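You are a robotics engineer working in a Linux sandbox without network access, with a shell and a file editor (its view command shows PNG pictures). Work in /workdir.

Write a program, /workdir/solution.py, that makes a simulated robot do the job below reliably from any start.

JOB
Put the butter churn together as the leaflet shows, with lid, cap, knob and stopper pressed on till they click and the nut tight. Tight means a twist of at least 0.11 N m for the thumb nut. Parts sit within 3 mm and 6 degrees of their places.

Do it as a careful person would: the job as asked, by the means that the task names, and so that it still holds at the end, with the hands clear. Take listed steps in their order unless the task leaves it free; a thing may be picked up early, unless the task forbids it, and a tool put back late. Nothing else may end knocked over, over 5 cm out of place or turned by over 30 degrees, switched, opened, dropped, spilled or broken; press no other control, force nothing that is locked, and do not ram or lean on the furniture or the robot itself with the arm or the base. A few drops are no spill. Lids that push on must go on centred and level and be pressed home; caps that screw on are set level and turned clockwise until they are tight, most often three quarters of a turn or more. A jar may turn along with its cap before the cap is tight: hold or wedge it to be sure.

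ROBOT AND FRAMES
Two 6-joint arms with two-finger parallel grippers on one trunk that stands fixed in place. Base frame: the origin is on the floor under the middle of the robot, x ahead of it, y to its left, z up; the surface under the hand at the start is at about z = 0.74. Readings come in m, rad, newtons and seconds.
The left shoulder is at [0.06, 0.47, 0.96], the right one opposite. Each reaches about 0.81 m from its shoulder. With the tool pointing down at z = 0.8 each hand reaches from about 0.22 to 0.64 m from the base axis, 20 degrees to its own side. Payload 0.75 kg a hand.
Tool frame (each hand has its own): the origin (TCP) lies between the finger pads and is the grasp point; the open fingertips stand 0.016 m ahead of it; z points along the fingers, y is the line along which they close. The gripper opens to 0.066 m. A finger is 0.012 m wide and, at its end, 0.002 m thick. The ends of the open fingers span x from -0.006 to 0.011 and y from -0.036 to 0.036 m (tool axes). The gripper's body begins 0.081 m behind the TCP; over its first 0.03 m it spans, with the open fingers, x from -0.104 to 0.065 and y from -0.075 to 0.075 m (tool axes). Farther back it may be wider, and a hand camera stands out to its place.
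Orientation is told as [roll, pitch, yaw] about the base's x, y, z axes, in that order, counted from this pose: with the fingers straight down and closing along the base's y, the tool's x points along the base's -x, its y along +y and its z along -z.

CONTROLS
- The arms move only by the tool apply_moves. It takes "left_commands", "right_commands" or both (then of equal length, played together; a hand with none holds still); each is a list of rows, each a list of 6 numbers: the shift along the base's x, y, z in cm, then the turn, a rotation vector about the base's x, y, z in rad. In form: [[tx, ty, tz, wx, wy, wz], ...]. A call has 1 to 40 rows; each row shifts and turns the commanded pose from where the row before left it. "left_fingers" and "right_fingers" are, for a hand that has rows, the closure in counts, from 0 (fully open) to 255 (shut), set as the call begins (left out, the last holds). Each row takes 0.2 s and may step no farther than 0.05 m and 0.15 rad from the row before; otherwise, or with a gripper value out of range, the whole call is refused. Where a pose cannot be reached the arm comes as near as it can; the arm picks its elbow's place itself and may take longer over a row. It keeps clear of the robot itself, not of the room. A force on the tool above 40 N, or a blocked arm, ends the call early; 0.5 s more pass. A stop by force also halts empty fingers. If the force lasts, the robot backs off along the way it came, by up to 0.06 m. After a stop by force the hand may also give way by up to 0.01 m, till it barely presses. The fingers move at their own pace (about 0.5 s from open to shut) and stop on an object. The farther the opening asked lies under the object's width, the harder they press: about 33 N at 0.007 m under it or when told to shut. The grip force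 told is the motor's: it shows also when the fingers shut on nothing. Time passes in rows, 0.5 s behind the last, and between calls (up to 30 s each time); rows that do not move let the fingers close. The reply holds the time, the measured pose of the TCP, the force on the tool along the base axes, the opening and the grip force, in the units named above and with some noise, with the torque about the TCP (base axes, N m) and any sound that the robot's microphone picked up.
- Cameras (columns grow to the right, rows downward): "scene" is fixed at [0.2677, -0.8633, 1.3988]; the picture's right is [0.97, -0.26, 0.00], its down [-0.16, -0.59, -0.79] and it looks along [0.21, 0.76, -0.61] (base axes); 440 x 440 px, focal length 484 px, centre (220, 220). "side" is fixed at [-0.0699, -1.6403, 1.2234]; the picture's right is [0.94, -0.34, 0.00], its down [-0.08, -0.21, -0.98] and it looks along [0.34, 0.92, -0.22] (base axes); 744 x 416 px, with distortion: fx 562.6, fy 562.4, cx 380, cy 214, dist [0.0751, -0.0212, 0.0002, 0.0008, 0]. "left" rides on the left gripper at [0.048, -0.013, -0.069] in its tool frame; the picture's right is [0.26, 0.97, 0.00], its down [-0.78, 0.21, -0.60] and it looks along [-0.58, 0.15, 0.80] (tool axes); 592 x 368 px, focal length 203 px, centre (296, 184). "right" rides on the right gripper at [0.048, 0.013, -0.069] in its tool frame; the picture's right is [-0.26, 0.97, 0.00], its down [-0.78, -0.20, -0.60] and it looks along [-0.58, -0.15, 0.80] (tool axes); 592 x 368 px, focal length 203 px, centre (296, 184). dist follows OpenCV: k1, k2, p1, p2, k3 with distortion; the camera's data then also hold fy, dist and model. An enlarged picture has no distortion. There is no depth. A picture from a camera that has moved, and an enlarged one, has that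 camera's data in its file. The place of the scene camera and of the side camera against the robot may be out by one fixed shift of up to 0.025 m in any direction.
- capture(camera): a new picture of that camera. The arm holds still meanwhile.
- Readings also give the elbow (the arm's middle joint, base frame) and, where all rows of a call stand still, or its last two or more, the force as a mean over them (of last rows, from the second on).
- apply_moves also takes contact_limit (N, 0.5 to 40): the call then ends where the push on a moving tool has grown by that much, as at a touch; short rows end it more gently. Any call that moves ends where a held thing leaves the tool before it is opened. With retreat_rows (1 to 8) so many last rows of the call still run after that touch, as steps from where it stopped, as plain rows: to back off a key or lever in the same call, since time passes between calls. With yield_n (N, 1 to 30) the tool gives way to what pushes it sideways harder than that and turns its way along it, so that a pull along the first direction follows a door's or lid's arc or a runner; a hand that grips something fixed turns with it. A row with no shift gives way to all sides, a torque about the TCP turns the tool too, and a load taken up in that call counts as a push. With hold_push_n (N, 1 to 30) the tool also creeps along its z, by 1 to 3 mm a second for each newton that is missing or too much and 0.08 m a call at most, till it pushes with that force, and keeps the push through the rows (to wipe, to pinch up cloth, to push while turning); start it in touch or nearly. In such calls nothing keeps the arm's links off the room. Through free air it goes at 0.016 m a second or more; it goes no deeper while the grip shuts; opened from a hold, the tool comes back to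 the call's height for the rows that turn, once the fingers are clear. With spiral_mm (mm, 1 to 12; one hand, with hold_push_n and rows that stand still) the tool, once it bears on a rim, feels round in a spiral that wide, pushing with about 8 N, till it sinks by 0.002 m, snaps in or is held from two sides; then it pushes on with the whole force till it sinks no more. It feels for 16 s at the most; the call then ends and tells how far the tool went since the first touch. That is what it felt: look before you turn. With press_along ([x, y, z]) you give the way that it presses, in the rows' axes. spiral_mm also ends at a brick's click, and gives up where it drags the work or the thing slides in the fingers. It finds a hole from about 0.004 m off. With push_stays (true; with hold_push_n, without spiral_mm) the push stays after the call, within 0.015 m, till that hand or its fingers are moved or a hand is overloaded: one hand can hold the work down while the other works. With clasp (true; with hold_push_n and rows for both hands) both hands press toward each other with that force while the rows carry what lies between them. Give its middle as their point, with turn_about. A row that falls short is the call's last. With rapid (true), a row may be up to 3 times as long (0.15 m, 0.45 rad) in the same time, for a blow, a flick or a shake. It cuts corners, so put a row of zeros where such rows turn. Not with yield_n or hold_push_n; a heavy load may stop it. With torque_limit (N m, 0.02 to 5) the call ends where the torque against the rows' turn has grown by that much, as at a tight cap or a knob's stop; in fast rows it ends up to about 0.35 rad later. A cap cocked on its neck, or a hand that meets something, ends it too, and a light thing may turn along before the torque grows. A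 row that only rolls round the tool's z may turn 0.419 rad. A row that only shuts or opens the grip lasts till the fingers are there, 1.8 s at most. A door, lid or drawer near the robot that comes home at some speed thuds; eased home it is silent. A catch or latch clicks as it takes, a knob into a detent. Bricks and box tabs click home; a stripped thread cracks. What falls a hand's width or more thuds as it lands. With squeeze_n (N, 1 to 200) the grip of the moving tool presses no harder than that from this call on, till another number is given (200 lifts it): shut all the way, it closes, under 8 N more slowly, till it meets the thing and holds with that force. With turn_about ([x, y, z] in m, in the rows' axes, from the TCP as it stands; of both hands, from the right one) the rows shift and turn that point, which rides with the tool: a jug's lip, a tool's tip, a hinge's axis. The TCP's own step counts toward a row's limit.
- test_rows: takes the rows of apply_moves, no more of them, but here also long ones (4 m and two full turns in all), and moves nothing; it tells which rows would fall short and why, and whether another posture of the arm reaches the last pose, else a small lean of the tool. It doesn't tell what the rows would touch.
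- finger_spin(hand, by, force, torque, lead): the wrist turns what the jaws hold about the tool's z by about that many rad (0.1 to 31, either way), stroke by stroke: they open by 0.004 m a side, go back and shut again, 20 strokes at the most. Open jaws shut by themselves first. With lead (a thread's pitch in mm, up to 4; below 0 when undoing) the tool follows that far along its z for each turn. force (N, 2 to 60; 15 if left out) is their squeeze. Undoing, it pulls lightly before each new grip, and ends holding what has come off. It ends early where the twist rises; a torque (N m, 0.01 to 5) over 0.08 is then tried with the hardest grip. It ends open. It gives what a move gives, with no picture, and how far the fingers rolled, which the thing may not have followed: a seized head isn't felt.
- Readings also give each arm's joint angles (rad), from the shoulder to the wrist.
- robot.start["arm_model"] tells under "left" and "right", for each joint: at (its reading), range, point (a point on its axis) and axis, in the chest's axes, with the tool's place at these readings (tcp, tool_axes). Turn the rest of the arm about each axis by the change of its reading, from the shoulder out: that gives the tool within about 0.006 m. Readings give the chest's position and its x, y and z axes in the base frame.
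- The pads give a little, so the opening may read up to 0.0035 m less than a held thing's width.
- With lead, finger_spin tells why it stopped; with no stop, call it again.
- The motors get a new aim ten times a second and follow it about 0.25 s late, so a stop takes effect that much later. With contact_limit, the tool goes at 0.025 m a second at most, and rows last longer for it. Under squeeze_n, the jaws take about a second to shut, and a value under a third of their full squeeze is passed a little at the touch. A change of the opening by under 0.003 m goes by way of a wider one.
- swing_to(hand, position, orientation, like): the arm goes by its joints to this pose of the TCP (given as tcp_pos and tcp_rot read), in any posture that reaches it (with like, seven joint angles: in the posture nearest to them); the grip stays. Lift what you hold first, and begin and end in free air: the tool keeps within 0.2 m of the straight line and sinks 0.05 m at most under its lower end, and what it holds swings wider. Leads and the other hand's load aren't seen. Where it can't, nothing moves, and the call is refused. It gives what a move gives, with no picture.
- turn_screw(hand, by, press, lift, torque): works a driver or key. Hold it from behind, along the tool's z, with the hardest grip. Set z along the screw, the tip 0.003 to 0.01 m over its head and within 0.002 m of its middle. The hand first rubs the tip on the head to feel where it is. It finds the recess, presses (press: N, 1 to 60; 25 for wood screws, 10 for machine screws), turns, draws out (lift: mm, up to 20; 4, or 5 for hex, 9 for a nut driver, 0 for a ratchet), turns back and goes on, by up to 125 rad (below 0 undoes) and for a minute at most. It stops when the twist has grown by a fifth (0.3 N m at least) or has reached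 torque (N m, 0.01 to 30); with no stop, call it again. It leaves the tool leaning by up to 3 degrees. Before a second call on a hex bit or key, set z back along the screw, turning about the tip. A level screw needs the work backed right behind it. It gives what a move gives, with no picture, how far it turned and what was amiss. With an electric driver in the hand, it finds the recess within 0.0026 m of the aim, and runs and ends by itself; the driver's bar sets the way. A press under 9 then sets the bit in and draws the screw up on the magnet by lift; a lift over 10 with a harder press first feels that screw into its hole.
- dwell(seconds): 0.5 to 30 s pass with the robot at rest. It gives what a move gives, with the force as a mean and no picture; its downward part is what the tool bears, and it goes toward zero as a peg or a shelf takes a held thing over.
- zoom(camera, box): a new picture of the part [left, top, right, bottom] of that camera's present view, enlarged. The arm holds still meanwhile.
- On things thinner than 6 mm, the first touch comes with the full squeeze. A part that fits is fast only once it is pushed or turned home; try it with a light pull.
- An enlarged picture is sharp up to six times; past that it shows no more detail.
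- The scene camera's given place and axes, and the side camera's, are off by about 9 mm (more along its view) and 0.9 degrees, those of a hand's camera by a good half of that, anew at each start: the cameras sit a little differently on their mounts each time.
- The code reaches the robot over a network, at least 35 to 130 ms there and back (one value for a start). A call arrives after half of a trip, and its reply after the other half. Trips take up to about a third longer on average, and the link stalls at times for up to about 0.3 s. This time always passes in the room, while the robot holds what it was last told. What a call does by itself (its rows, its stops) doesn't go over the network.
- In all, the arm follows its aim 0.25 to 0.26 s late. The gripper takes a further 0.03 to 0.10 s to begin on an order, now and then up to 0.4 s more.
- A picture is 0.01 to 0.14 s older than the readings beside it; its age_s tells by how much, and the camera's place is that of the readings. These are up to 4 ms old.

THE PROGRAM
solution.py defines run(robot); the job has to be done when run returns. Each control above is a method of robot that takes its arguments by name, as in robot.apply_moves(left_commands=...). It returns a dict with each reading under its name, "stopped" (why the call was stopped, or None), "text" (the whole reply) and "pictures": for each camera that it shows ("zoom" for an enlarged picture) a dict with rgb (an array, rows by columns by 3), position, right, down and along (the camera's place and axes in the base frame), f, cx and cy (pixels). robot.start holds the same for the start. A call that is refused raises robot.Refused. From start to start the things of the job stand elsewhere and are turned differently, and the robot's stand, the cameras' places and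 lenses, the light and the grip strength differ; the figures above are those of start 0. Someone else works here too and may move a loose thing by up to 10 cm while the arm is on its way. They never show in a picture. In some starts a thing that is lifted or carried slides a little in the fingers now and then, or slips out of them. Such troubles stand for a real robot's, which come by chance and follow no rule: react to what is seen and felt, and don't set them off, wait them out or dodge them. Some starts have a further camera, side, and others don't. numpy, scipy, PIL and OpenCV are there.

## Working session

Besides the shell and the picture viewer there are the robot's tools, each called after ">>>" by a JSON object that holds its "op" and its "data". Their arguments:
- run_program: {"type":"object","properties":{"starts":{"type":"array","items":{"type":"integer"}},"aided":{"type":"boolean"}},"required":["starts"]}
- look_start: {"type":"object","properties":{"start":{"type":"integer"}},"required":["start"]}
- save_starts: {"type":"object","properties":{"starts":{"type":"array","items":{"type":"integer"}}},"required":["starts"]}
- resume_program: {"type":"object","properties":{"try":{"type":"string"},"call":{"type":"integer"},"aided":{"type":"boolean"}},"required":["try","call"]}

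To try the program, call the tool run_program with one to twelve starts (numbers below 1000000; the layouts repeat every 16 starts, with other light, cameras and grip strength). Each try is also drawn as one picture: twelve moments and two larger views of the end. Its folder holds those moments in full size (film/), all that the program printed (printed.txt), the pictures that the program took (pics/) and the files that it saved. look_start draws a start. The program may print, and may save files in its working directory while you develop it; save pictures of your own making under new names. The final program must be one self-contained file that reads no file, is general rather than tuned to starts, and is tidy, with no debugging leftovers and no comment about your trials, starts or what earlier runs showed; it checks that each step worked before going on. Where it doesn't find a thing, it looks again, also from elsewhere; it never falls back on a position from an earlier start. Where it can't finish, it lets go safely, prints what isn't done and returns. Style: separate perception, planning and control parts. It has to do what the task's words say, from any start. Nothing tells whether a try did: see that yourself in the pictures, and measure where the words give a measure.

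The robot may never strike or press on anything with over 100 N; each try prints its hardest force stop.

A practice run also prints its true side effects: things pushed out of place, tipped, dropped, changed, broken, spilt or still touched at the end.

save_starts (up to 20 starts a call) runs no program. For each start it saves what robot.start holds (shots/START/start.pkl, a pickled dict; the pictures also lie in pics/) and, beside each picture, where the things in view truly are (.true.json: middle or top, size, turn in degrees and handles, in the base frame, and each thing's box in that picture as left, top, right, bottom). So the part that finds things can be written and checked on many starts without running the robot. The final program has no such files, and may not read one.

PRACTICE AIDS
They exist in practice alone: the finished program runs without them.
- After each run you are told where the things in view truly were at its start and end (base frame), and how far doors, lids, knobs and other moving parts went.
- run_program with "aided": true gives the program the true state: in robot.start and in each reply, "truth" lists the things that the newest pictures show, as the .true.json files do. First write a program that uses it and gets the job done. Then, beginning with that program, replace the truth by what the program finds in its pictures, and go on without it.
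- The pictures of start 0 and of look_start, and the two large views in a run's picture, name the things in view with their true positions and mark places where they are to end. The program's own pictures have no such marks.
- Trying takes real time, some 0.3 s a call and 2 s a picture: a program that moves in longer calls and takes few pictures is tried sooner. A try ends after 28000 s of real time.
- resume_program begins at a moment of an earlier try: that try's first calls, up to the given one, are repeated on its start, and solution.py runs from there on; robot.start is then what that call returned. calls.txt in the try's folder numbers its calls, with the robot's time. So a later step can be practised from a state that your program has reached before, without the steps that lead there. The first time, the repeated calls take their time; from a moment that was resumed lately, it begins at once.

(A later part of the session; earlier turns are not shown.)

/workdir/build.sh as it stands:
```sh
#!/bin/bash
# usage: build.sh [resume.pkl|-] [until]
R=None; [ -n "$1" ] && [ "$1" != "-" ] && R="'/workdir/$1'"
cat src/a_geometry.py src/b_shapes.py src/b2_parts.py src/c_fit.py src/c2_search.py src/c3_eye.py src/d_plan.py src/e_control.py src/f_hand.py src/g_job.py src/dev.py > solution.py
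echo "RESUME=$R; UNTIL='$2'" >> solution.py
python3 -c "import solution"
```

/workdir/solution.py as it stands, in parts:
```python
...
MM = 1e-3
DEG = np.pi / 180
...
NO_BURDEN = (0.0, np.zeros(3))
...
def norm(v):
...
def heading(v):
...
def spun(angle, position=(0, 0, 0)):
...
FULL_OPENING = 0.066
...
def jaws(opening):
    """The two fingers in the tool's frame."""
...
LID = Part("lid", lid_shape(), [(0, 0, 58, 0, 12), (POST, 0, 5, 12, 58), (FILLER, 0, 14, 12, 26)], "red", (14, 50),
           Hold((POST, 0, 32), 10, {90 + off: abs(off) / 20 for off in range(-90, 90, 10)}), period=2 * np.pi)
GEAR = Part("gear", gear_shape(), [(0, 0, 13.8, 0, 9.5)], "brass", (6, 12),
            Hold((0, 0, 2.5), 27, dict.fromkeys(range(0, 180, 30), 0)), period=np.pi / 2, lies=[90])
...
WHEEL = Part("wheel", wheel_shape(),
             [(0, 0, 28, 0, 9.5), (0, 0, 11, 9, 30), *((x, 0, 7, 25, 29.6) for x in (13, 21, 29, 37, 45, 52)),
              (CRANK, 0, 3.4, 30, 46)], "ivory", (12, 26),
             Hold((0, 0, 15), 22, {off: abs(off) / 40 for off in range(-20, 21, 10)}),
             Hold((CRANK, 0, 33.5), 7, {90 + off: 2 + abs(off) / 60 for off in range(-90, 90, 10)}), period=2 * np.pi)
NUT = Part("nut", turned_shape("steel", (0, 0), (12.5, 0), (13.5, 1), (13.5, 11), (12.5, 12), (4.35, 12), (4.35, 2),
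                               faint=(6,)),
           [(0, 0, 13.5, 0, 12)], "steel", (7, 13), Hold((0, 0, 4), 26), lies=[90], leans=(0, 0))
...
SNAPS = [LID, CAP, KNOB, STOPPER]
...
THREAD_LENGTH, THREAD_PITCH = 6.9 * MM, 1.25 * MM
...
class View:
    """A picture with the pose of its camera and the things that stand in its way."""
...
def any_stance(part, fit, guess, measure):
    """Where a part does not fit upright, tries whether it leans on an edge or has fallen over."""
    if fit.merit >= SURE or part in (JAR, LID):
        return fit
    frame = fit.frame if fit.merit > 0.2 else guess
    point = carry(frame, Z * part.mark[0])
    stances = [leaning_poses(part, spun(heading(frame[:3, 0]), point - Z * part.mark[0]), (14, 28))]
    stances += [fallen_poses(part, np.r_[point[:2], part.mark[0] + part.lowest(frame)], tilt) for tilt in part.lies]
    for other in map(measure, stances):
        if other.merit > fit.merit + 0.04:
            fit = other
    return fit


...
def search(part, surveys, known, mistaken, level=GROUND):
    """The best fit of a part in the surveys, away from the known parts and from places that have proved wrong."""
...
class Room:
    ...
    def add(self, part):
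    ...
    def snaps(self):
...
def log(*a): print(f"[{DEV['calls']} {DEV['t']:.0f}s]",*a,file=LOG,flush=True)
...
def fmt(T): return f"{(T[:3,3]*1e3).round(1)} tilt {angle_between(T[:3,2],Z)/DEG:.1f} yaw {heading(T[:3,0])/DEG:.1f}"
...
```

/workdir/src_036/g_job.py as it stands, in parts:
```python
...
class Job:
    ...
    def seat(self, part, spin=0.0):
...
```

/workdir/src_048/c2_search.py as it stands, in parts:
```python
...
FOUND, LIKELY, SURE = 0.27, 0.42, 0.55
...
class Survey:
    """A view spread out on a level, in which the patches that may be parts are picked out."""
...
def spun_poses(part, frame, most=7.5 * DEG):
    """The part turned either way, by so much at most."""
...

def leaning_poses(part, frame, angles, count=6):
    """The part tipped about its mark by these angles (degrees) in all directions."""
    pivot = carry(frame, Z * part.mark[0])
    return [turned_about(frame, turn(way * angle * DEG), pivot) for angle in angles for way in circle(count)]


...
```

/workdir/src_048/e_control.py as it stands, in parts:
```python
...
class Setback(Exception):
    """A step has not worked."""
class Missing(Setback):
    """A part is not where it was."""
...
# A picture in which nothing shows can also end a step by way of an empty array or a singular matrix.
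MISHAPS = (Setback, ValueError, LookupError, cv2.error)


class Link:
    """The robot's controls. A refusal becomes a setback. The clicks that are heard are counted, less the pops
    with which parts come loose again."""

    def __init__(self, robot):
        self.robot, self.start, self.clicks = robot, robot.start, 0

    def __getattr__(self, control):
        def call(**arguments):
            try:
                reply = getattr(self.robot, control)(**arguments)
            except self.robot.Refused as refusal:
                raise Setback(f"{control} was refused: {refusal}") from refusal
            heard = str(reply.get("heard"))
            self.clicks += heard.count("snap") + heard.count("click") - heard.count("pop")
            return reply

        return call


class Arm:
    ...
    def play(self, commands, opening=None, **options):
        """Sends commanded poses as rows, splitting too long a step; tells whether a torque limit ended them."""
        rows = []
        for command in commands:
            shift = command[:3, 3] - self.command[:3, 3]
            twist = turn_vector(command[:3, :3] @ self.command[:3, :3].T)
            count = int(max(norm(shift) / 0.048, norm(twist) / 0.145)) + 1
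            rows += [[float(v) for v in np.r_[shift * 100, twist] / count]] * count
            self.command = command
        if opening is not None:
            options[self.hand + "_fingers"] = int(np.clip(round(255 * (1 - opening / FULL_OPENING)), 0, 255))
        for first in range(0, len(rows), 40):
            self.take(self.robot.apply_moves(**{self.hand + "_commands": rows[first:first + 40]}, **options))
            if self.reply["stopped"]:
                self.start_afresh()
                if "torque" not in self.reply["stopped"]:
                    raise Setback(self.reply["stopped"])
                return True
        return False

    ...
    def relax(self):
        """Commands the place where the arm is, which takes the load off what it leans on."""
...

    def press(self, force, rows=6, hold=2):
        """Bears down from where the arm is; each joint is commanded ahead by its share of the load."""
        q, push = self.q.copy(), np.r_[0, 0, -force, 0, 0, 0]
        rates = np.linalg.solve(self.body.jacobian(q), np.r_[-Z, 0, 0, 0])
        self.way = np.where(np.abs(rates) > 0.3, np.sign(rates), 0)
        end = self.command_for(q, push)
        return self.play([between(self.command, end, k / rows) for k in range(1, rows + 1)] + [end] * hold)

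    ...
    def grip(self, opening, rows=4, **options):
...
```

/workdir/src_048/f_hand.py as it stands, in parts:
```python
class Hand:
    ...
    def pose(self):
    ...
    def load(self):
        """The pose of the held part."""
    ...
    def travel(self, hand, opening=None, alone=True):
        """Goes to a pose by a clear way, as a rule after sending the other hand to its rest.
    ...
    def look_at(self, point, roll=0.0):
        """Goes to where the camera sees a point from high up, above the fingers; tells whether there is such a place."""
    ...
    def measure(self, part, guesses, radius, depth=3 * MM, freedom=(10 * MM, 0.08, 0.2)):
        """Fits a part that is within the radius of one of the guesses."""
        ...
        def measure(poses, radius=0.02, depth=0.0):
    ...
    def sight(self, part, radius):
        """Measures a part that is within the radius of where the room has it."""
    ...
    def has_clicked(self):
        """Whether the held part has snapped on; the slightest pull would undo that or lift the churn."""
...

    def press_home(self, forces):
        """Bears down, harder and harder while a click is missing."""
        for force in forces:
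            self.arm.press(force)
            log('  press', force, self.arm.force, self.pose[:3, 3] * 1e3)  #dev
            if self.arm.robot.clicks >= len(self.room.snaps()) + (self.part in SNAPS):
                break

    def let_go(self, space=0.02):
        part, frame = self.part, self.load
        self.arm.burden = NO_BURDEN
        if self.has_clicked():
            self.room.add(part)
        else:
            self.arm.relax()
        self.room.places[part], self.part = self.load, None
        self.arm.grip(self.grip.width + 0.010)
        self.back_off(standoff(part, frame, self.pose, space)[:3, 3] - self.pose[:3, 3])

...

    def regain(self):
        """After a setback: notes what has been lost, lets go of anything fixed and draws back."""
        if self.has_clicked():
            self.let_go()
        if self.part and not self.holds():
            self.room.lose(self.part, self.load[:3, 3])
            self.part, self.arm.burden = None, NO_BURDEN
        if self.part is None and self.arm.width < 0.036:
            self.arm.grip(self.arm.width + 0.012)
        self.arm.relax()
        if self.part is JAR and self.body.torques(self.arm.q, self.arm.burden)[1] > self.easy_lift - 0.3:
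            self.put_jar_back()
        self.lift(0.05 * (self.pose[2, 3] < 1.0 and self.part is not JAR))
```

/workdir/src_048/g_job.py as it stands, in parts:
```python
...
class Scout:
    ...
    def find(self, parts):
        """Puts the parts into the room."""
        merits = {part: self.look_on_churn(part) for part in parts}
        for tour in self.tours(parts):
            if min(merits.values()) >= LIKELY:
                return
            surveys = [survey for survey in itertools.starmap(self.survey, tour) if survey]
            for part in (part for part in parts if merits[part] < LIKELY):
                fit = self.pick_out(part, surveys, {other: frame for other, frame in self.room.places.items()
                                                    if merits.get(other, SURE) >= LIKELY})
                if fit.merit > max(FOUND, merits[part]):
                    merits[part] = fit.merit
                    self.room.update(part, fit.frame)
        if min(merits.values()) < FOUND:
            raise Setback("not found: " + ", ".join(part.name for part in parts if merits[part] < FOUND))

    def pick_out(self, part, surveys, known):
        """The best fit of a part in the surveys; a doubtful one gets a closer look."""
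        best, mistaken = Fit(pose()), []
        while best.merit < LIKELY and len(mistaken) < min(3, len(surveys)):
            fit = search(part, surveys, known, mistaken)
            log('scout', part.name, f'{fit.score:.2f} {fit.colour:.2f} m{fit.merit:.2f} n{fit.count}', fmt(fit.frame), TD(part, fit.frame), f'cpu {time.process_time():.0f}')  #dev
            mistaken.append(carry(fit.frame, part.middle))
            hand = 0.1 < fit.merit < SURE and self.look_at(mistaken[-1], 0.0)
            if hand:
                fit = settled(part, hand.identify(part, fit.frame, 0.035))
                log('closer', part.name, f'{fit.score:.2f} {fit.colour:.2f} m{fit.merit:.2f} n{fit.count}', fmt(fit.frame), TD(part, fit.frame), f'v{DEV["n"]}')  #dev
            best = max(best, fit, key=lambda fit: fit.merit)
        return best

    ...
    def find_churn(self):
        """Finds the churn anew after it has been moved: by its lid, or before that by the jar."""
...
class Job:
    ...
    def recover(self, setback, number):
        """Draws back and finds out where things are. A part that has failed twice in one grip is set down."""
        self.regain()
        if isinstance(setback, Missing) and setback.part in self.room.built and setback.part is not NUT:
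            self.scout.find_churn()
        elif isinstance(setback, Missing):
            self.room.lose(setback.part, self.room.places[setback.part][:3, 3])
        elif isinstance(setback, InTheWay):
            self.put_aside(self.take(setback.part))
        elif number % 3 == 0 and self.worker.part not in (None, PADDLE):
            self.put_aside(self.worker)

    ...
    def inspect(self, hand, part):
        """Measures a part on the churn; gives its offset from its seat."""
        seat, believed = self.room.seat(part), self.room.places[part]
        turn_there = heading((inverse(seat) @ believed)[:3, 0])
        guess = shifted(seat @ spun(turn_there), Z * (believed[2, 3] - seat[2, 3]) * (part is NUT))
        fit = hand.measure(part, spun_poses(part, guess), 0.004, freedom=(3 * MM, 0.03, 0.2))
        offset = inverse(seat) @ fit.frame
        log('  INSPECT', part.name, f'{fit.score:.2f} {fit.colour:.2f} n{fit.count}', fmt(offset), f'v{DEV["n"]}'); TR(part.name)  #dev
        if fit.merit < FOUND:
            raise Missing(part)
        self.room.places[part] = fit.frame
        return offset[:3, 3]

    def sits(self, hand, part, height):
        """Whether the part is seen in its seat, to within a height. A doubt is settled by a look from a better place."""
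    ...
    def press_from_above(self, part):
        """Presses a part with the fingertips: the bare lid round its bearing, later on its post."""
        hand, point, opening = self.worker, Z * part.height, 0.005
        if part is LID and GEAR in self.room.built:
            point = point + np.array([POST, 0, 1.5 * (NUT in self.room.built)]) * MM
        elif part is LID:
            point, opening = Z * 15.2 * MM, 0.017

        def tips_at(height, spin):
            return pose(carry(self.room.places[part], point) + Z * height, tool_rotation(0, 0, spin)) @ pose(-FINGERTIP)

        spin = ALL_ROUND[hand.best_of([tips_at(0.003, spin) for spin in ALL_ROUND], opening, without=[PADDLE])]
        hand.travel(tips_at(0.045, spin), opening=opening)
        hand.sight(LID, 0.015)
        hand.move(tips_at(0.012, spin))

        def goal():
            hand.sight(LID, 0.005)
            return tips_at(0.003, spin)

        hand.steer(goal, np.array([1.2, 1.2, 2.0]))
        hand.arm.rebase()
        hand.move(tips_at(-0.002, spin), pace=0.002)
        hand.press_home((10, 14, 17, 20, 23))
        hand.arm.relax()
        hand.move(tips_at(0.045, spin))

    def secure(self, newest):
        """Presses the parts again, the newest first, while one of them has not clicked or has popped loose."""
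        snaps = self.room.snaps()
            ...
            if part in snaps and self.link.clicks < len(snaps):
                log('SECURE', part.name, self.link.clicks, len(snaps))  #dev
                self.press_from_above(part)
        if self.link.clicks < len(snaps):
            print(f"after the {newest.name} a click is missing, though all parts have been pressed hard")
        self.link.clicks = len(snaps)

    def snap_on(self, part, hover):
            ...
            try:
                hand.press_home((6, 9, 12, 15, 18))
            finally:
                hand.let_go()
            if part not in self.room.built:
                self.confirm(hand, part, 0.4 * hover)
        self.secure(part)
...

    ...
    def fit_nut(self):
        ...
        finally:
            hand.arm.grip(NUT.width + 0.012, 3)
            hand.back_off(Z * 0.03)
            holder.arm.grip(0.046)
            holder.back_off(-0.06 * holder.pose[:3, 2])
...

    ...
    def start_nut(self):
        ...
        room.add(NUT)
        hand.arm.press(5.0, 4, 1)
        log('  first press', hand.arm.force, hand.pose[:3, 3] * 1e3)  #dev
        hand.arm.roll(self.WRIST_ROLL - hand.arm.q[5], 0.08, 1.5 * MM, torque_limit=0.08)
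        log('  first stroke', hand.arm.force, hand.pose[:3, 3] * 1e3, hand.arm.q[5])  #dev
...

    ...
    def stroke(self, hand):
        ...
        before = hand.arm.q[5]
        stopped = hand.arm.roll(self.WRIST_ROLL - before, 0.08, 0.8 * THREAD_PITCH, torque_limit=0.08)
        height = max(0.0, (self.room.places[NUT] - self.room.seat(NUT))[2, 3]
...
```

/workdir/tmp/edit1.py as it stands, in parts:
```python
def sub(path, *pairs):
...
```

View /workdir/tmp/o.png

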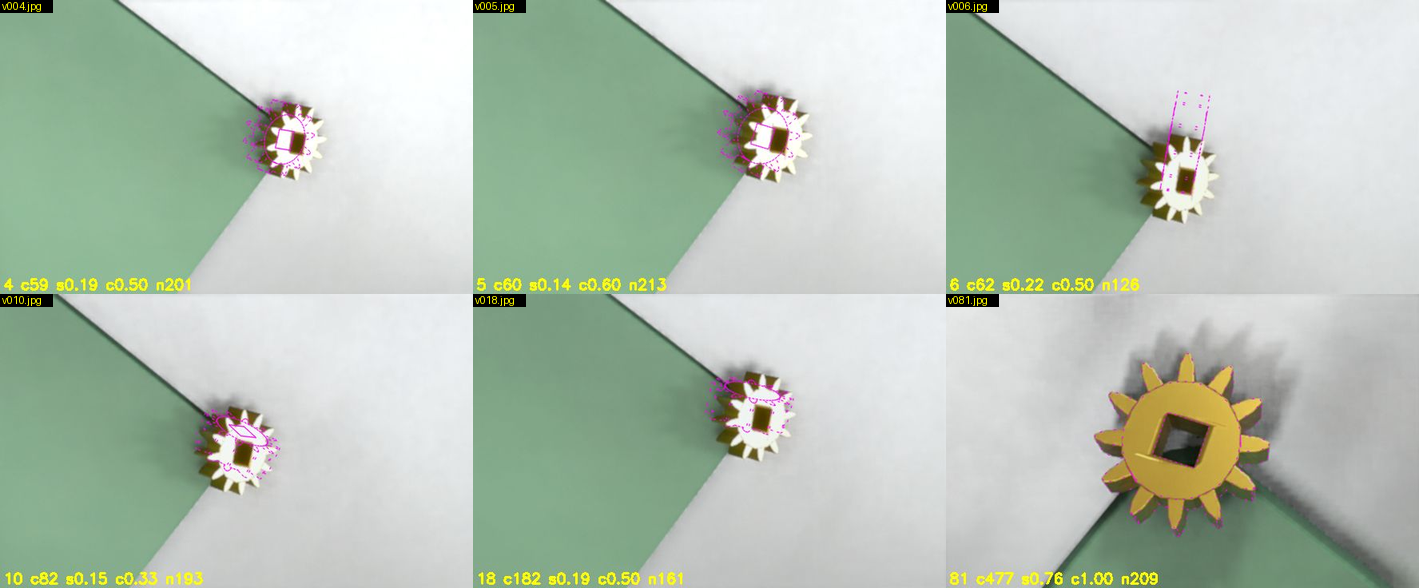

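```bash
cd /workdir/tmp; cat > e59.py <<'EOF'
from edit1 import sub
sub('e_control.py',
("""        if opening is not None:
            options[self.hand + "_fingers"] = int(np.clip(round(255 * (1 - opening / FULL_OPENING)), 0, 255))
""","""        if opening is not None:
            options[self.hand + "_fingers"] = int(np.clip(round(255 * (1 - opening / FULL_OPENING)), 0, 255))
            options.setdefault("squeeze_n", FULL_SQUEEZE)
"""),
("""    def press(self, force, rows=6, hold=2):""","""    def press(self, force, rows=6, hold=2, **options):"""),
("""for k in range(1, rows + 1)] + [end] * hold)""","""for k in range(1, rows + 1)] + [end] * hold, **options)"""),
("""class Link:""","""FULL_SQUEEZE, SOFT_SQUEEZE = 200, 10


class Link:"""),
("""LookupError, cv2.error)


FULL""","""LookupError, cv2.error)
FULL"""),
)
sub('f_hand.py',
("""    def press_home(self, forces):
        \"\"\"Bears down, harder and harder while a click is missing.\"\"\"
        for force in forces:
            self.arm.press(force)
            log('  press', force, self.arm.force, self.pose[:3, 3] * 1e3)  #dev
            if self.arm.robot.clicks >= len(self.room.snaps()) + (self.part in SNAPS):
                break
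""","""    def press_home(self, forces, travel):
        \"\"\"Bears down, harder and harder while a click is missing; what is pressed may give by so much travel.\"\"\"
        floor = self.pose[2, 3] - travel
        for force in forces:
            self.arm.press(force)
            log('  press', force, self.arm.force, self.pose[:3, 3] * 1e3, round((self.pose[2, 3] - floor) * 1e3, 1))  #dev
            if self.arm.robot.clicks >= len(self.room.snaps()) + (self.part in SNAPS):
                return
            if self.pose[2, 3] < floor:
                raise Setback("nothing firm is under the fingers")
"""),
("""        part, frame = self.part, self.load
        self.arm.burden = NO_BURDEN
        if self.has_clicked():
            self.room.add(part)
        else:
            self.arm.relax()
        self.room.places[part], self.part = self.load, None
        self.arm.grip(self.grip.width + 0.010)
""","""        \"\"\"Takes the load off the part and opens; a hard grip would lever a part loose that has snapped on.\"\"\"
        part, frame = self.part, self.load
        self.arm.burden = NO_BURDEN
        if self.has_clicked():
            self.room.add(part)
            self.arm.press(0.5, 5, 1, squeeze_n=SOFT_SQUEEZE)
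            log('  eased', self.arm.force, self.pose[:3, 3] * 1e3, self.arm.reply[self.name + '_grip_force'])  #dev
        else:
            self.arm.relax()
        self.room.places[part], self.part = self.load, None
        self.arm.grip(self.grip.width + 0.010, squeeze_n=SOFT_SQUEEZE if part in SNAPS else FULL_SQUEEZE)
        log('  opened', self.arm.force, self.pose[:3, 3] * 1e3, self.arm.width)  #dev
"""),
)
sub('c2_search.py',
("""def leaning_poses(part, frame, angles, count=6):""","""def leaning_poses(part, frame, angles, count):"""),
("""    stances = [leaning_poses(part, spun(heading(frame[:3, 0]), point - Z * part.mark[0]), (14, 28))]
""","""    uprights = [spun(heading(frame[:3, 0]) + spin * DEG, point - Z * part.mark[0])
                for spin in ((0, 10, -10) if part is GEAR else (0,))]
    stances = [[leaning for upright in uprights for leaning in leaning_poses(part, upright, (14, 28), 10)]]
"""),
)
sub('g_job.py',
("""                fit = self.pick_out(part, surveys, {other: frame for other, frame in self.room.places.items()
                                                    if merits.get(other, SURE) >= LIKELY})
""","""                known = {other: frame for other, frame in self.room.places.items() if merits.get(other, SURE) >= LIKELY}
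                fit = self.pick_out(part, surveys, known, tour[0][1])
"""),
("""    def pick_out(self, part, surveys, known):""","""    def pick_out(self, part, surveys, known, roll):"""),
("""self.look_at(mistaken[-1], 0.0)
            if hand:""","""self.look_at(mistaken[-1], roll)
            if hand:"""),
("""        if isinstance(setback, Missing) and setback.part in self.room.built and setback.part is not NUT:
            self.scout.find_churn()
""","""        if isinstance(setback, Missing) and self.is_fast(setback.part):
            self.scout.find_churn()
"""),
("""    def regain(self):
        for hand in (self.worker""","""    def is_fast(self, part):
        \"\"\"Whether a part cannot have left the churn.\"\"\"
        if part in SNAPS and part is not LID and part not in self.room.done:
            return part in self.room.built and self.link.clicks >= len(self.room.snaps())
        return part in self.room.done or part is LID and part in self.room.built

    def regain(self):
        for hand in (self.worker"""),
("""        fit = hand.measure(part, spun_poses(part, guess), 0.004, freedom=(3 * MM, 0.03, 0.2))
        offset""","""        fit = max((hand.measure(part, spun_poses(part, guess, most), 0.004, freedom=(3 * MM, 0.03, 0.2))
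                   for most in [7.5 * DEG] + [np.pi] * (part is WHEEL)), key=lambda fit: fit.merit)
        offset"""),
("""        hand.press_home((10, 14, 17, 20, 23))
""","""        hand.press_home((10, 14, 17, 20, 23), 9 * MM)
"""),
("""                log('SECURE', part.name, self.link.clicks, len(snaps))  #dev
""","""                log('SECURE', part.name, self.link.clicks, len(snaps))  #dev
                if part is not LID and not self.sits(self.worker, part, 6 * MM):
                    raise Missing(part)
"""),
("""            try:
                hand.press_home((6, 9, 12, 15, 18))
            finally:
                hand.let_go()
""","""            hand.press_home((6, 9, 12, 15, 18), hand.load[2, 3] - self.room.seat(part)[2, 3] + 5 * MM)
            hand.let_go()
"""),
("""        \"\"\"Sets the nut on the post and gives it a first stroke, bearing down so that it cannot draw the lid up.\"\"\"""",
 """        \"\"\"Sets the nut on the post and gives it a first stroke, with a soft grip that cannot wrench the lid.\"\"\""""),
("""        hand.arm.press(5.0, 4, 1)
""","""        hand.arm.press(1.5, 4, 1, squeeze_n=SOFT_SQUEEZE)
"""),
("""0.08, 1.5 * MM, torque_limit=0.08)""","""0.08, 0.7 * MM, torque_limit=0.08)"""),
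("""        hand.arm.grip(NUT.width + 0.012, 3)
        hand.sight(LID, 0.011)
""","""        hand.arm.relax()
        hand.arm.grip(NUT.width + 0.012, 4, squeeze_n=SOFT_SQUEEZE)
        log('  first open', hand.arm.force, hand.pose[:3, 3] * 1e3, hand.arm.width)  #dev
        hand.sight(LID, 0.011)
"""),
("""0.08, 0.8 * THREAD_PITCH, torque_limit""","""0.08, 0.7 * MM, torque_limit"""),
)
EOF
python3 e59.py; cd ..; ./build.sh; cat > tmp/t_gear.py <<'EOF'
import sys,glob,pickle,time
sys.path.insert(0,'/workdir')
from solution import *
for f in sorted(glob.glob('/workdir/runs/048_start47/s[01]??.pkl'))[:60]:
    d=pickle.load(open(f,'rb'))
    if norm(d['patch'][:2]-(.415,-.082))>.17: continue
    v=View(dict(rgb=d['rgb'],f=d['f'],cx=d['centre'][0]+.5,cy=d['centre'][1]+.5),d['camera'],[(jaws(d['width']),d['hand'])])
    t=time.time(); fit=search(GEAR,[Survey(v,d['patch']+Z*.005,.16)],{},[])
    print(f[-8:],d['patch'],round(fit.score,2),round(fit.colour,2),fmt(fit.frame),round(time.time()-t,1))
EOF
python3 tmp/t_gear.py
```

```text
s034.pkl [0.42 0.   0.75] 0.19 1.0 [416.7 -88.7 748.2] tilt 18.2 yaw 13.6 0.2
s041.pkl [ 0.42 -0.24  0.75] 0.0 0.5 [0. 0. 0.] tilt 0.0 yaw 0.0 0.0
s068.pkl [0.27 0.   0.75] 0.18 1.0 [403.5 -71.9 746.1] tilt 9.5 yaw 17.6 0.2
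s097.pkl [0.42 0.   0.75] 0.27 1.0 [412.4 -99.6 750.4] tilt 28.1 yaw 18.7 0.2
s104.pkl [ 0.42 -0.24  0.75] 0.0 0.5 [0. 0. 0.] tilt 0.0 yaw 0.0 0.0
s120.pkl [0.27 0.   0.75] 0.17 0.54 [406.2 -75.4 747.6] tilt 15.7 yaw 22.9 0.2
s146.pkl [0.42 0.   0.75] 0.3 0.97 [418.1 -81.4 748.9] tilt 21.3 yaw 22.6 0.2
s153.pkl [ 0.42 -0.24  0.75] 0.0 0.5 [0. 0. 0.] tilt 0.0 yaw 0.0 0.0
s169.pkl [0.27 0.   0.75] 0.0 0.5 [0. 0. 0.] tilt 0.0 yaw 0.0 0.0Traceback (most recent call last):
  File "/workdir/tmp/e59.py", line 62, in <module>
    sub('c2_search.py',
    ~~~^^^^^^^^^^^^^^^^
    ("""def leaning_poses(part, frame, angles, count=6):""","""def leaning_poses(part, frame, angles, count):"""),
    ^^^^^^^^^^^^^^^^^^^^^^^^^^^^^^^^^^^^^^^^^^^^^^^^^^^^^^^^^^^^^^^^^^^^^^^^^^^^^^^^^^^^^^^^^^^^^^^^^^^^^^^^^^^^^^
    ...<4 lines>...
    """),
    ^^^^^
    )
    ^
  File "/workdir/tmp/edit1.py", line 4, in sub
    assert s.count(a) == 1, (path, s.count(a), a)
           ^^^^^^^^^^^^^^^
AssertionError: ('c2_search.py', 0, '    stances = [leaning_poses(part, spun(heading(frame[:3, 0]), point - Z * part.mark[0]), (14, 28))]\n')
```

```bash
cd /workdir; grep -n 'def any_stance\|def leaning_poses' src/*.py; cat tmp/edit1.py; cd tmp; python3 - <<'EOF'
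s=open('e59.py').read()
i=s.index("sub('c2_search.py'")
s="from edit1 import sub\n"+s[i:]
s=s.replace('''angles, count):"""),
''','''angles, count):"""),
)
sub('c3_eye.py',
''')
open('e59b.py','w').write(s)
EOF
python3 e59b.py; cd ..; ./build.sh; python3 tmp/t_gear.py
```

```text
src/c2_search.py:158:def leaning_poses(part, frame, angles, count=6):
src/c3_eye.py:49:def any_stance(part, fit, guess, measure):
def sub(path, *pairs):
    s = open('/workdir/src/' + path).read()
    for a, b in pairs:
        assert s.count(a) == 1, (path, s.count(a), a)
        s = s.replace(a, b)
    open('/workdir/src/' + path, 'w').write(s)
s034.pkl [0.42 0.   0.75] 0.23 1.0 [417.8 -90.3 750.7] tilt 30.5 yaw 15.7 0.4
s041.pkl [ 0.42 -0.24  0.75] 0.0 0.5 [0. 0. 0.] tilt 0.0 yaw 0.0 0.0
s068.pkl [0.27 0.   0.75] 0.18 1.0 [403.5 -71.9 746.1] tilt 9.5 yaw 17.6 0.4
s097.pkl [0.42 0.   0.75] 0.26 1.0 [412.3 -99.5 750.4] tilt 28.1 yaw 18.7 0.4
s104.pkl [ 0.42 -0.24  0.75] 0.0 0.5 [0. 0. 0.] tilt 0.0 yaw 0.0 0.0
s120.pkl [0.27 0.   0.75] 0.17 0.54 [406.2 -75.4 747.6] tilt 15.7 yaw 22.9 0.4
s146.pkl [0.42 0.   0.75] 0.3 0.97 [417.7 -82.5 750.9] tilt 30.7 yaw 22.3 0.4
s153.pkl [ 0.42 -0.24  0.75] 0.0 0.5 [0. 0. 0.] tilt 0.0 yaw 0.0 0.0
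s169.pkl [0.27 0.   0.75] 0.0 0.5 [0. 0. 0.] tilt 0.0 yaw 0.0 0.0
```

```bash
cd /workdir; cp -r src src_049; ./build.sh
```

```text
(no output)
```

>>> {"op": "run_program", "data": {"starts": [7,11,16,19,21,22,23,27,28,33,45,47], "aided": true}}

```text
start 7: the program ran to its end; ended at 1003 s after 566 calls; force stops 0; side effects: none; picture: runs/049_start7/film.png
truly, at the start (base frame, m): churn jar middle [0.607, 0.099, 0.805], turned 126.0 degrees; churn paddle middle [0.53, 0.265, 0.822], turned -121.0 degrees; small gear middle [0.545, -0.136, 0.753], turned 2.0 degrees; crank wheel middle [0.646, -0.333, 0.771], turned 23.0 degrees; churn lid middle [0.653, 0.424, 0.777], turned -90.0 degrees; shaft cap middle [0.385, -0.019, 0.746], turned 31.0 degrees; thumb nut middle [0.532, -0.304, 0.754], turned 154.0 degrees; crank knob middle [0.435, -0.094, 0.764], turned -74.0 degrees; filler stopper middle [0.572, -0.385, 0.752], turned -3.0 degrees; parts board middle [0.536, -0.225, 0.744], turned -78.0 degrees
truly, at the end (base frame, m): churn jar middle [0.274, 0.005, 0.805], turned 89.0 degrees; churn paddle middle [0.274, 0.005, 0.822], turned -162.0 degrees; small gear middle [0.274, 0.005, 0.883], turned 18.0 degrees; crank wheel middle [0.248, -0.008, 0.901], turned -42.0 degrees; churn lid middle [0.274, 0.005, 0.891], turned -175.0 degrees; shaft cap middle [0.274, 0.005, 0.895], turned 35.0 degrees; thumb nut middle [0.236, 0.002, 0.915], turned -80.0 degrees; crank knob middle [0.274, -0.032, 0.923], turned -54.0 degrees; filler stopper middle [0.308, 0.008, 0.889], turned -44.0 degrees; checked cloth middle [0.387, -0.745, 0.754]; parts board middle [0.572, 0.373, 0.753], turned -90.0 degrees
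the churn is put together

start 11: the program ran to its end; ended at 1090 s after 621 calls; force stops 0; side effects: none; picture: runs/049_start11/film.png
truly, at the start (base frame, m): churn jar middle [0.397, -0.079, 0.805], turned -15.0 degrees; churn paddle middle [0.447, 0.072, 0.814], turned -37.0 degrees; small gear middle [0.639, -0.443, 0.753], turned -93.0 degrees; crank wheel middle [0.539, -0.476, 0.771], turned 8.0 degrees; churn lid middle [0.415, 0.362, 0.777], turned 139.0 degrees; shaft cap middle [0.567, -0.303, 0.754], turned -68.0 degrees; thumb nut middle [0.426, -0.357, 0.754], turned 32.0 degrees; crank knob middle [0.561, 0.085, 0.756], turned 167.0 degrees; filler stopper middle [0.733, -0.383, 0.752], turned -144.0 degrees; parts board middle [0.572, -0.337, 0.744], turned -90.0 degrees; parts board middle [0.537, 0.3, 0.753], turned -91.0 degrees
truly, at the end (base frame, m): churn jar middle [0.271, 0.006, 0.805], turned -5.0 degrees; churn paddle middle [0.272, 0.006, 0.822], turned -58.0 degrees; small gear middle [0.271, 0.006, 0.883], turned -58.0 degrees; crank wheel middle [0.242, 0.016, 0.902], turned 60.0 degrees; churn lid middle [0.272, 0.006, 0.892], turned -177.0 degrees; shaft cap middle [0.272, 0.006, 0.895], turned -31.0 degrees; thumb nut middle [0.234, 0.003, 0.916], turned 159.0 degrees; crank knob middle [0.26, 0.047, 0.924], turned -43.0 degrees; filler stopper middle [0.306, 0.008, 0.89], turned 141.0 degrees; parts board middle [0.537, 0.3, 0.753], turned -91.0 degrees; parts board middle [0.572, -0.337, 0.744], turned -90.0 degrees
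the churn is put together

start 16: the program ran to its end; ended at 990 s after 566 calls; force stops 0; side effects: none; picture: runs/049_start16/film.png
truly, at the start (base frame, m): churn jar middle [0.438, -0.024, 0.805], turned 177.0 degrees; churn paddle middle [0.423, 0.212, 0.822], turned 142.0 degrees; small gear middle [0.576, -0.279, 0.753], turned -115.0 degrees; crank wheel middle [0.628, -0.395, 0.771], turned 20.0 degrees; churn lid middle [0.442, 0.406, 0.777], turned -101.0 degrees; shaft cap middle [0.461, -0.371, 0.754], turned 146.0 degrees; thumb nut middle [0.622, -0.189, 0.754], turned 154.0 degrees; crank knob middle [0.658, -0.096, 0.756], turned -125.0 degrees; filler stopper middle [0.559, -0.524, 0.751], turned -61.0 degrees; parts board middle [0.572, -0.337, 0.744], turned -90.0 degrees; parts board middle [0.535, 0.319, 0.753], turned -84.0 degrees
truly, at the end (base frame, m): churn jar middle [0.272, -0.003, 0.805], turned -169.0 degrees; churn paddle middle [0.272, -0.003, 0.822], turned 107.0 degrees; small gear middle [0.272, -0.003, 0.883], turned -73.0 degrees; crank wheel middle [0.245, -0.016, 0.901], turned -44.0 degrees; churn lid middle [0.272, -0.003, 0.891], turned -176.0 degrees; shaft cap middle [0.272, -0.003, 0.895], turned -164.0 degrees; thumb nut middle [0.234, -0.005, 0.915], turned 101.0 degrees; crank knob middle [0.271, -0.041, 0.923], turned 95.0 degrees; filler stopper middle [0.306, -0.001, 0.889], turned -13.0 degrees; parts board middle [0.535, 0.319, 0.753], turned -84.0 degrees; parts board middle [0.572, -0.337, 0.744], turned -90.0 degrees
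the churn is put together

start 19: the program ran to its end; ended at 779 s after 526 calls; force stops 1, the hardest at 40 N; side effects: churn base is still touched; picture: runs/049_start19/film.png
truly, at the start (base frame, m): churn jar middle [0.397, 0.076, 0.805], turned 124.0 degrees; churn paddle middle [0.642, 0.29, 0.822], turned 9.0 degrees; small gear middle [0.562, -0.292, 0.753], turned 34.0 degrees; crank wheel middle [0.711, -0.267, 0.771], turned -158.0 degrees; churn lid middle [0.463, 0.386, 0.777], turned -175.0 degrees; shaft cap middle [0.642, -0.16, 0.754], turned -116.0 degrees; thumb nut middle [0.565, -0.146, 0.754], turned -143.0 degrees; crank knob middle [0.641, 0.087, 0.756], turned 166.0 degrees; filler stopper middle [0.586, -0.361, 0.759], turned 24.0 degrees; parts board middle [0.561, -0.229, 0.744], turned -93.0 degrees; parts board middle [0.539, 0.412, 0.753], turned -81.0 degrees
truly, at the end (base frame, m): churn jar middle [0.234, -0.137, 0.795], turned 176.0 degrees; churn paddle middle [0.242, -0.154, 0.782], turned -161.0 degrees; small gear middle [0.385, -0.161, 0.754], turned -156.0 degrees; crank wheel middle [0.3, -0.296, 0.769], turned -113.0 degrees; churn lid middle [0.341, -0.262, 0.761], turned -149.0 degrees; shaft cap middle [0.281, -0.249, 0.746], turned 95.0 degrees; thumb nut middle [0.3, -0.286, 0.752], turned -77.0 degrees; crank knob middle [0.641, 0.087, 0.756], turned 166.0 degrees; filler stopper middle [0.586, -0.361, 0.759], turned 24.0 degrees; parts board middle [0.539, 0.412, 0.753], turned -81.0 degrees; checked cloth middle [0.387, -0.745, 0.754]
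stopped: the right hand cannot take the nut
not done: nut, knob, stopper

start 21: the program ran to its end; ended at 1036 s after 571 calls; force stops 0; side effects: none; picture: runs/049_start21/film.png
truly, at the start (base frame, m): churn jar middle [0.4, -0.065, 0.805], turned 91.0 degrees; churn paddle middle [0.506, 0.089, 0.814], turned 30.0 degrees; small gear middle [0.643, -0.385, 0.753], turned 85.0 degrees; crank wheel middle [0.435, -0.434, 0.771], turned -58.0 degrees; churn lid middle [0.516, 0.374, 0.777], turned -101.0 degrees; shaft cap middle [0.441, -0.338, 0.754], turned 63.0 degrees; thumb nut middle [0.643, -0.492, 0.754], turned -78.0 degrees; crank knob middle [0.6, -0.002, 0.756], turned 149.0 degrees; filler stopper middle [0.696, -0.327, 0.759], turned -175.0 degrees; parts board middle [0.559, -0.371, 0.744], turned -86.0 degrees
truly, at the end (base frame, m): churn jar middle [0.267, -0.002, 0.805], turned 107.0 degrees; churn paddle middle [0.267, -0.002, 0.822], turned 6.0 degrees; small gear middle [0.267, -0.002, 0.883], turned 96.0 degrees; crank wheel middle [0.242, -0.015, 0.902], turned -36.0 degrees; churn lid middle [0.267, -0.002, 0.892], turned -175.0 degrees; shaft cap middle [0.267, -0.002, 0.895], turned 98.0 degrees; thumb nut middle [0.229, -0.006, 0.916], turned 64.0 degrees; crank knob middle [0.27, -0.036, 0.924], turned -41.0 degrees; filler stopper middle [0.301, 0.0, 0.89], turned 14.0 degrees; parts board middle [0.559, -0.371, 0.744], turned -86.0 degrees; parts board middle [0.567, 0.295, 0.753], turned -90.0 degrees
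the churn is put together

start 22: the program ran to its end; ended at 1052 s after 583 calls; force stops 0; side effects: none; picture: runs/049_start22/film.png
truly, at the start (base frame, m): churn jar middle [0.572, -0.01, 0.805], turned -92.0 degrees; churn paddle middle [0.587, 0.163, 0.822], turned -116.0 degrees; small gear middle [0.462, 0.017, 0.745], turned 86.0 degrees; crank wheel middle [0.537, -0.386, 0.771], turned -161.0 degrees; churn lid middle [0.512, 0.284, 0.777], turned 75.0 degrees; shaft cap middle [0.368, -0.457, 0.746], turned -175.0 degrees; thumb nut middle [0.541, -0.165, 0.754], turned 0.0 degrees; crank knob middle [0.504, -0.128, 0.756], turned 160.0 degrees; filler stopper middle [0.622, -0.417, 0.759], turned -58.0 degrees; parts board middle [0.56, 0.298, 0.753], turned -90.0 degrees; parts board middle [0.572, -0.287, 0.744], turned -90.0 degrees
truly, at the end (base frame, m): churn jar middle [0.272, -0.006, 0.805], turned -80.0 degrees; churn paddle middle [0.272, -0.006, 0.822], turned -150.0 degrees; small gear middle [0.273, -0.006, 0.883], turned 119.0 degrees; crank wheel middle [0.244, -0.019, 0.902], turned -50.0 degrees; churn lid middle [0.273, -0.006, 0.892], turned -178.0 degrees; shaft cap middle [0.272, -0.006, 0.895], turned -127.0 degrees; thumb nut middle [0.235, -0.008, 0.916], turned 138.0 degrees; crank knob middle [0.267, -0.047, 0.924], turned -175.0 degrees; filler stopper middle [0.307, -0.005, 0.89], turned -70.0 degrees; parts board middle [0.56, 0.298, 0.753], turned -90.0 degrees; parts board middle [0.572, -0.287, 0.744], turned -90.0 degrees; checked cloth middle [0.387, -0.795, 0.754]
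the churn is put together

start 23: the program ran to its end; ended at 1152 s after 657 calls; force stops 0; side effects: none; picture: runs/049_start23/film.png
truly, at the start (base frame, m): churn jar middle [0.607, 0.099, 0.805], turned 126.0 degrees; churn paddle middle [0.53, 0.265, 0.822], turned -121.0 degrees; small gear middle [0.545, -0.136, 0.753], turned 2.0 degrees; crank wheel middle [0.646, -0.333, 0.771], turned 23.0 degrees; churn lid middle [0.653, 0.424, 0.777], turned -90.0 degrees; shaft cap middle [0.385, -0.019, 0.746], turned 31.0 degrees; thumb nut middle [0.532, -0.304, 0.754], turned 154.0 degrees; crank knob middle [0.435, -0.094, 0.764], turned -74.0 degrees; filler stopper middle [0.572, -0.385, 0.752], turned -3.0 degrees; parts board middle [0.536, -0.225, 0.744], turned -78.0 degrees
truly, at the end (base frame, m): churn jar middle [0.272, 0.009, 0.805], turned 86.0 degrees; churn paddle middle [0.272, 0.009, 0.822], turned -118.0 degrees; small gear middle [0.272, 0.009, 0.883], turned -28.0 degrees; crank wheel middle [0.246, -0.003, 0.901], turned -37.0 degrees; churn lid middle [0.272, 0.009, 0.891], turned -175.0 degrees; shaft cap middle [0.272, 0.009, 0.895], turned 39.0 degrees; thumb nut middle [0.234, 0.006, 0.915], turned -89.0 degrees; crank knob middle [0.275, -0.024, 0.923], turned -49.0 degrees; filler stopper middle [0.306, 0.011, 0.889], turned -41.0 degrees; checked cloth middle [0.387, -0.745, 0.754]; parts board middle [0.573, 0.371, 0.753], turned -90.0 degrees; parts board middle [0.536, -0.225, 0.744], turned -78.0 degrees
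the churn is put together

start 27: the program ran to its end; ended at 1085 s after 615 calls; force stops 0; side effects: none; picture: runs/049_start27/film.png
truly, at the start (base frame, m): churn jar middle [0.397, -0.079, 0.805], turned -15.0 degrees; churn paddle middle [0.447, 0.073, 0.814], turned -37.0 degrees; small gear middle [0.639, -0.443, 0.753], turned -93.0 degrees; crank wheel middle [0.539, -0.476, 0.771], turned 8.0 degrees; churn lid middle [0.415, 0.362, 0.777], turned 140.0 degrees; shaft cap middle [0.567, -0.303, 0.754], turned -68.0 degrees; thumb nut middle [0.426, -0.357, 0.754], turned 32.0 degrees; crank knob middle [0.561, 0.085, 0.756], turned 167.0 degrees; filler stopper middle [0.733, -0.383, 0.752], turned -144.0 degrees; parts board middle [0.537, 0.3, 0.753], turned -91.0 degrees; parts board middle [0.572, -0.337, 0.744], turned -90.0 degrees
truly, at the end (base frame, m): churn jar middle [0.267, 0.001, 0.805], turned 5.0 degrees; churn paddle middle [0.267, 0.001, 0.822], turned -56.0 degrees; small gear middle [0.267, 0.001, 0.883], turned -56.0 degrees; crank wheel middle [0.237, 0.011, 0.901], turned 57.0 degrees; churn lid middle [0.267, 0.001, 0.891], turned -176.0 degrees; shaft cap middle [0.267, 0.001, 0.895], turned -32.0 degrees; thumb nut middle [0.229, -0.001, 0.915], turned 54.0 degrees; crank knob middle [0.257, 0.041, 0.923], turned -61.0 degrees; filler stopper middle [0.301, 0.003, 0.889], turned 121.0 degrees; parts board middle [0.537, 0.3, 0.753], turned -91.0 degrees; parts board middle [0.572, -0.337, 0.744], turned -90.0 degrees
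the churn is put together

start 28: the program ran to its end; ended at 1035 s after 580 calls; force stops 0; side effects: none; picture: runs/049_start28/film.png
truly, at the start (base frame, m): churn jar middle [0.504, 0.036, 0.805], turned -143.0 degrees; churn paddle middle [0.586, 0.393, 0.822], turned 170.0 degrees; small gear middle [0.463, -0.389, 0.753], turned -38.0 degrees; crank wheel middle [0.567, -0.54, 0.765], turned -55.0 degrees; churn lid middle [0.442, 0.372, 0.777], turned 112.0 degrees; shaft cap middle [0.635, -0.129, 0.746], turned 125.0 degrees; thumb nut middle [0.682, -0.42, 0.754], turned -143.0 degrees; crank knob middle [0.447, -0.099, 0.756], turned 84.0 degrees; filler stopper middle [0.601, -0.329, 0.759], turned -166.0 degrees; parts board middle [0.543, 0.299, 0.753], turned -96.0 degrees; parts board middle [0.553, -0.361, 0.744], turned -86.0 degrees
truly, at the end (base frame, m): churn jar middle [0.27, 0.005, 0.805], turned -172.0 degrees; churn paddle middle [0.27, 0.005, 0.822], turned 110.0 degrees; small gear middle [0.27, 0.005, 0.883], turned 21.0 degrees; crank wheel middle [0.243, -0.009, 0.901], turned -44.0 degrees; churn lid middle [0.27, 0.005, 0.891], turned -176.0 degrees; shaft cap middle [0.27, 0.005, 0.895], turned -2.0 degrees; thumb nut middle [0.232, 0.002, 0.915], turned -168.0 degrees; crank knob middle [0.268, -0.034, 0.923], turned 113.0 degrees; filler stopper middle [0.304, 0.007, 0.889], turned -117.0 degrees; parts board middle [0.553, -0.361, 0.744], turned -86.0 degrees; parts board middle [0.543, 0.299, 0.753], turned -96.0 degrees
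the churn is put together

start 33: the program ran to its end; ended at 1212 s after 689 calls; force stops 0; side effects: none; picture: runs/049_start33/film.png
truly, at the start (base frame, m): churn jar middle [0.62, -0.094, 0.805], turned -51.0 degrees; churn paddle middle [0.465, -0.034, 0.814], turned 102.0 degrees; small gear middle [0.471, -0.328, 0.753], turned 141.0 degrees; crank wheel middle [0.661, -0.487, 0.771], turned -104.0 degrees; churn lid middle [0.44, 0.326, 0.777], turned 58.0 degrees; shaft cap middle [0.607, -0.575, 0.754], turned 28.0 degrees; thumb nut middle [0.42, -0.29, 0.751], turned -47.0 degrees; crank knob middle [0.657, -0.208, 0.756], turned 104.0 degrees; filler stopper middle [0.642, -0.347, 0.759], turned 122.0 degrees; parts board middle [0.555, -0.455, 0.744], turned -93.0 degrees; parts board middle [0.537, 0.21, 0.753], turned -92.0 degrees
truly, at the end (base frame, m): churn jar middle [0.265, -0.015, 0.805], turned -28.0 degrees; churn paddle middle [0.265, -0.015, 0.822], turned 97.0 degrees; small gear middle [0.265, -0.015, 0.883], turned -167.0 degrees; crank wheel middle [0.243, -0.018, 0.901], turned 3.0 degrees; churn lid middle [0.265, -0.015, 0.891], turned -174.0 degrees; shaft cap middle [0.265, -0.015, 0.895], turned 27.0 degrees; thumb nut middle [0.228, -0.019, 0.915], turned 4.0 degrees; crank knob middle [0.278, -0.016, 0.923], turned -61.0 degrees; filler stopper middle [0.299, -0.012, 0.889], turned 119.0 degrees; parts board middle [0.555, -0.455, 0.744], turned -93.0 degrees
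the churn is put together

start 45: the program ran to its end; ended at 981 s after 550 calls; force stops 0; side effects: none; picture: runs/049_start45/film.png
truly, at the start (base frame, m): churn jar middle [0.517, 0.015, 0.805], turned -95.0 degrees; churn paddle middle [0.618, 0.369, 0.822], turned 123.0 degrees; small gear middle [0.439, -0.256, 0.753], turned 36.0 degrees; crank wheel middle [0.452, -0.473, 0.771], turned -33.0 degrees; churn lid middle [0.475, 0.239, 0.777], turned 83.0 degrees; shaft cap middle [0.529, -0.081, 0.746], turned -43.0 degrees; thumb nut middle [0.58, -0.419, 0.754], turned -176.0 degrees; crank knob middle [0.423, -0.119, 0.756], turned 2.0 degrees; filler stopper middle [0.687, -0.209, 0.759], turned 23.0 degrees
truly, at the end (base frame, m): churn jar middle [0.263, -0.012, 0.805], turned -125.0 degrees; churn paddle middle [0.263, -0.012, 0.822], turned 59.0 degrees; small gear middle [0.264, -0.012, 0.883], turned 149.0 degrees; crank wheel middle [0.238, -0.024, 0.901], turned -36.0 degrees; churn lid middle [0.263, -0.012, 0.891], turned -176.0 degrees; shaft cap middle [0.263, -0.012, 0.895], turned 137.0 degrees; thumb nut middle [0.225, -0.015, 0.915], turned -30.0 degrees; crank knob middle [0.266, -0.045, 0.923], turned 26.0 degrees; filler stopper middle [0.297, -0.01, 0.889], turned -107.0 degrees; parts board middle [0.572, -0.337, 0.744], turned -90.0 degrees; parts board middle [0.555, 0.296, 0.753], turned -86.0 degrees
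the churn is put together

start 47: the program ran to its end; ended at 1097 s after 621 calls; force stops 0; side effects: none; picture: runs/049_start47/film.png
truly, at the start (base frame, m): churn jar middle [0.622, 0.053, 0.805], turned -4.0 degrees; churn paddle middle [0.486, 0.102, 0.814], turned -89.0 degrees; small gear middle [0.415, -0.082, 0.751], turned -159.0 degrees; crank wheel middle [0.589, -0.339, 0.771], turned 152.0 degrees; churn lid middle [0.541, 0.465, 0.777], turned -119.0 degrees; shaft cap middle [0.471, -0.218, 0.754], turned -38.0 degrees; thumb nut middle [0.498, -0.375, 0.754], turned 17.0 degrees; crank knob middle [0.599, -0.165, 0.764], turned 171.0 degrees; filler stopper middle [0.416, -0.38, 0.759], turned 54.0 degrees; parts board middle [0.554, -0.24, 0.744], turned -94.0 degrees
truly, at the end (base frame, m): churn jar middle [0.263, -0.007, 0.805], turned -130.0 degrees; churn paddle middle [0.263, -0.007, 0.822], turned -120.0 degrees; small gear middle [0.263, -0.007, 0.883], turned -120.0 degrees; crank wheel middle [0.237, -0.019, 0.901], turned -35.0 degrees; churn lid middle [0.263, -0.007, 0.891], turned -176.0 degrees; shaft cap middle [0.263, -0.007, 0.895], turned -6.0 degrees; thumb nut middle [0.225, -0.01, 0.915], turned 139.0 degrees; crank knob middle [0.267, -0.039, 0.923], turned -145.0 degrees; filler stopper middle [0.297, -0.005, 0.889], turned 74.0 degrees; parts board middle [0.531, 0.419, 0.753], turned -71.0 degrees; checked cloth middle [0.387, -0.745, 0.754]
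the churn is put together
```

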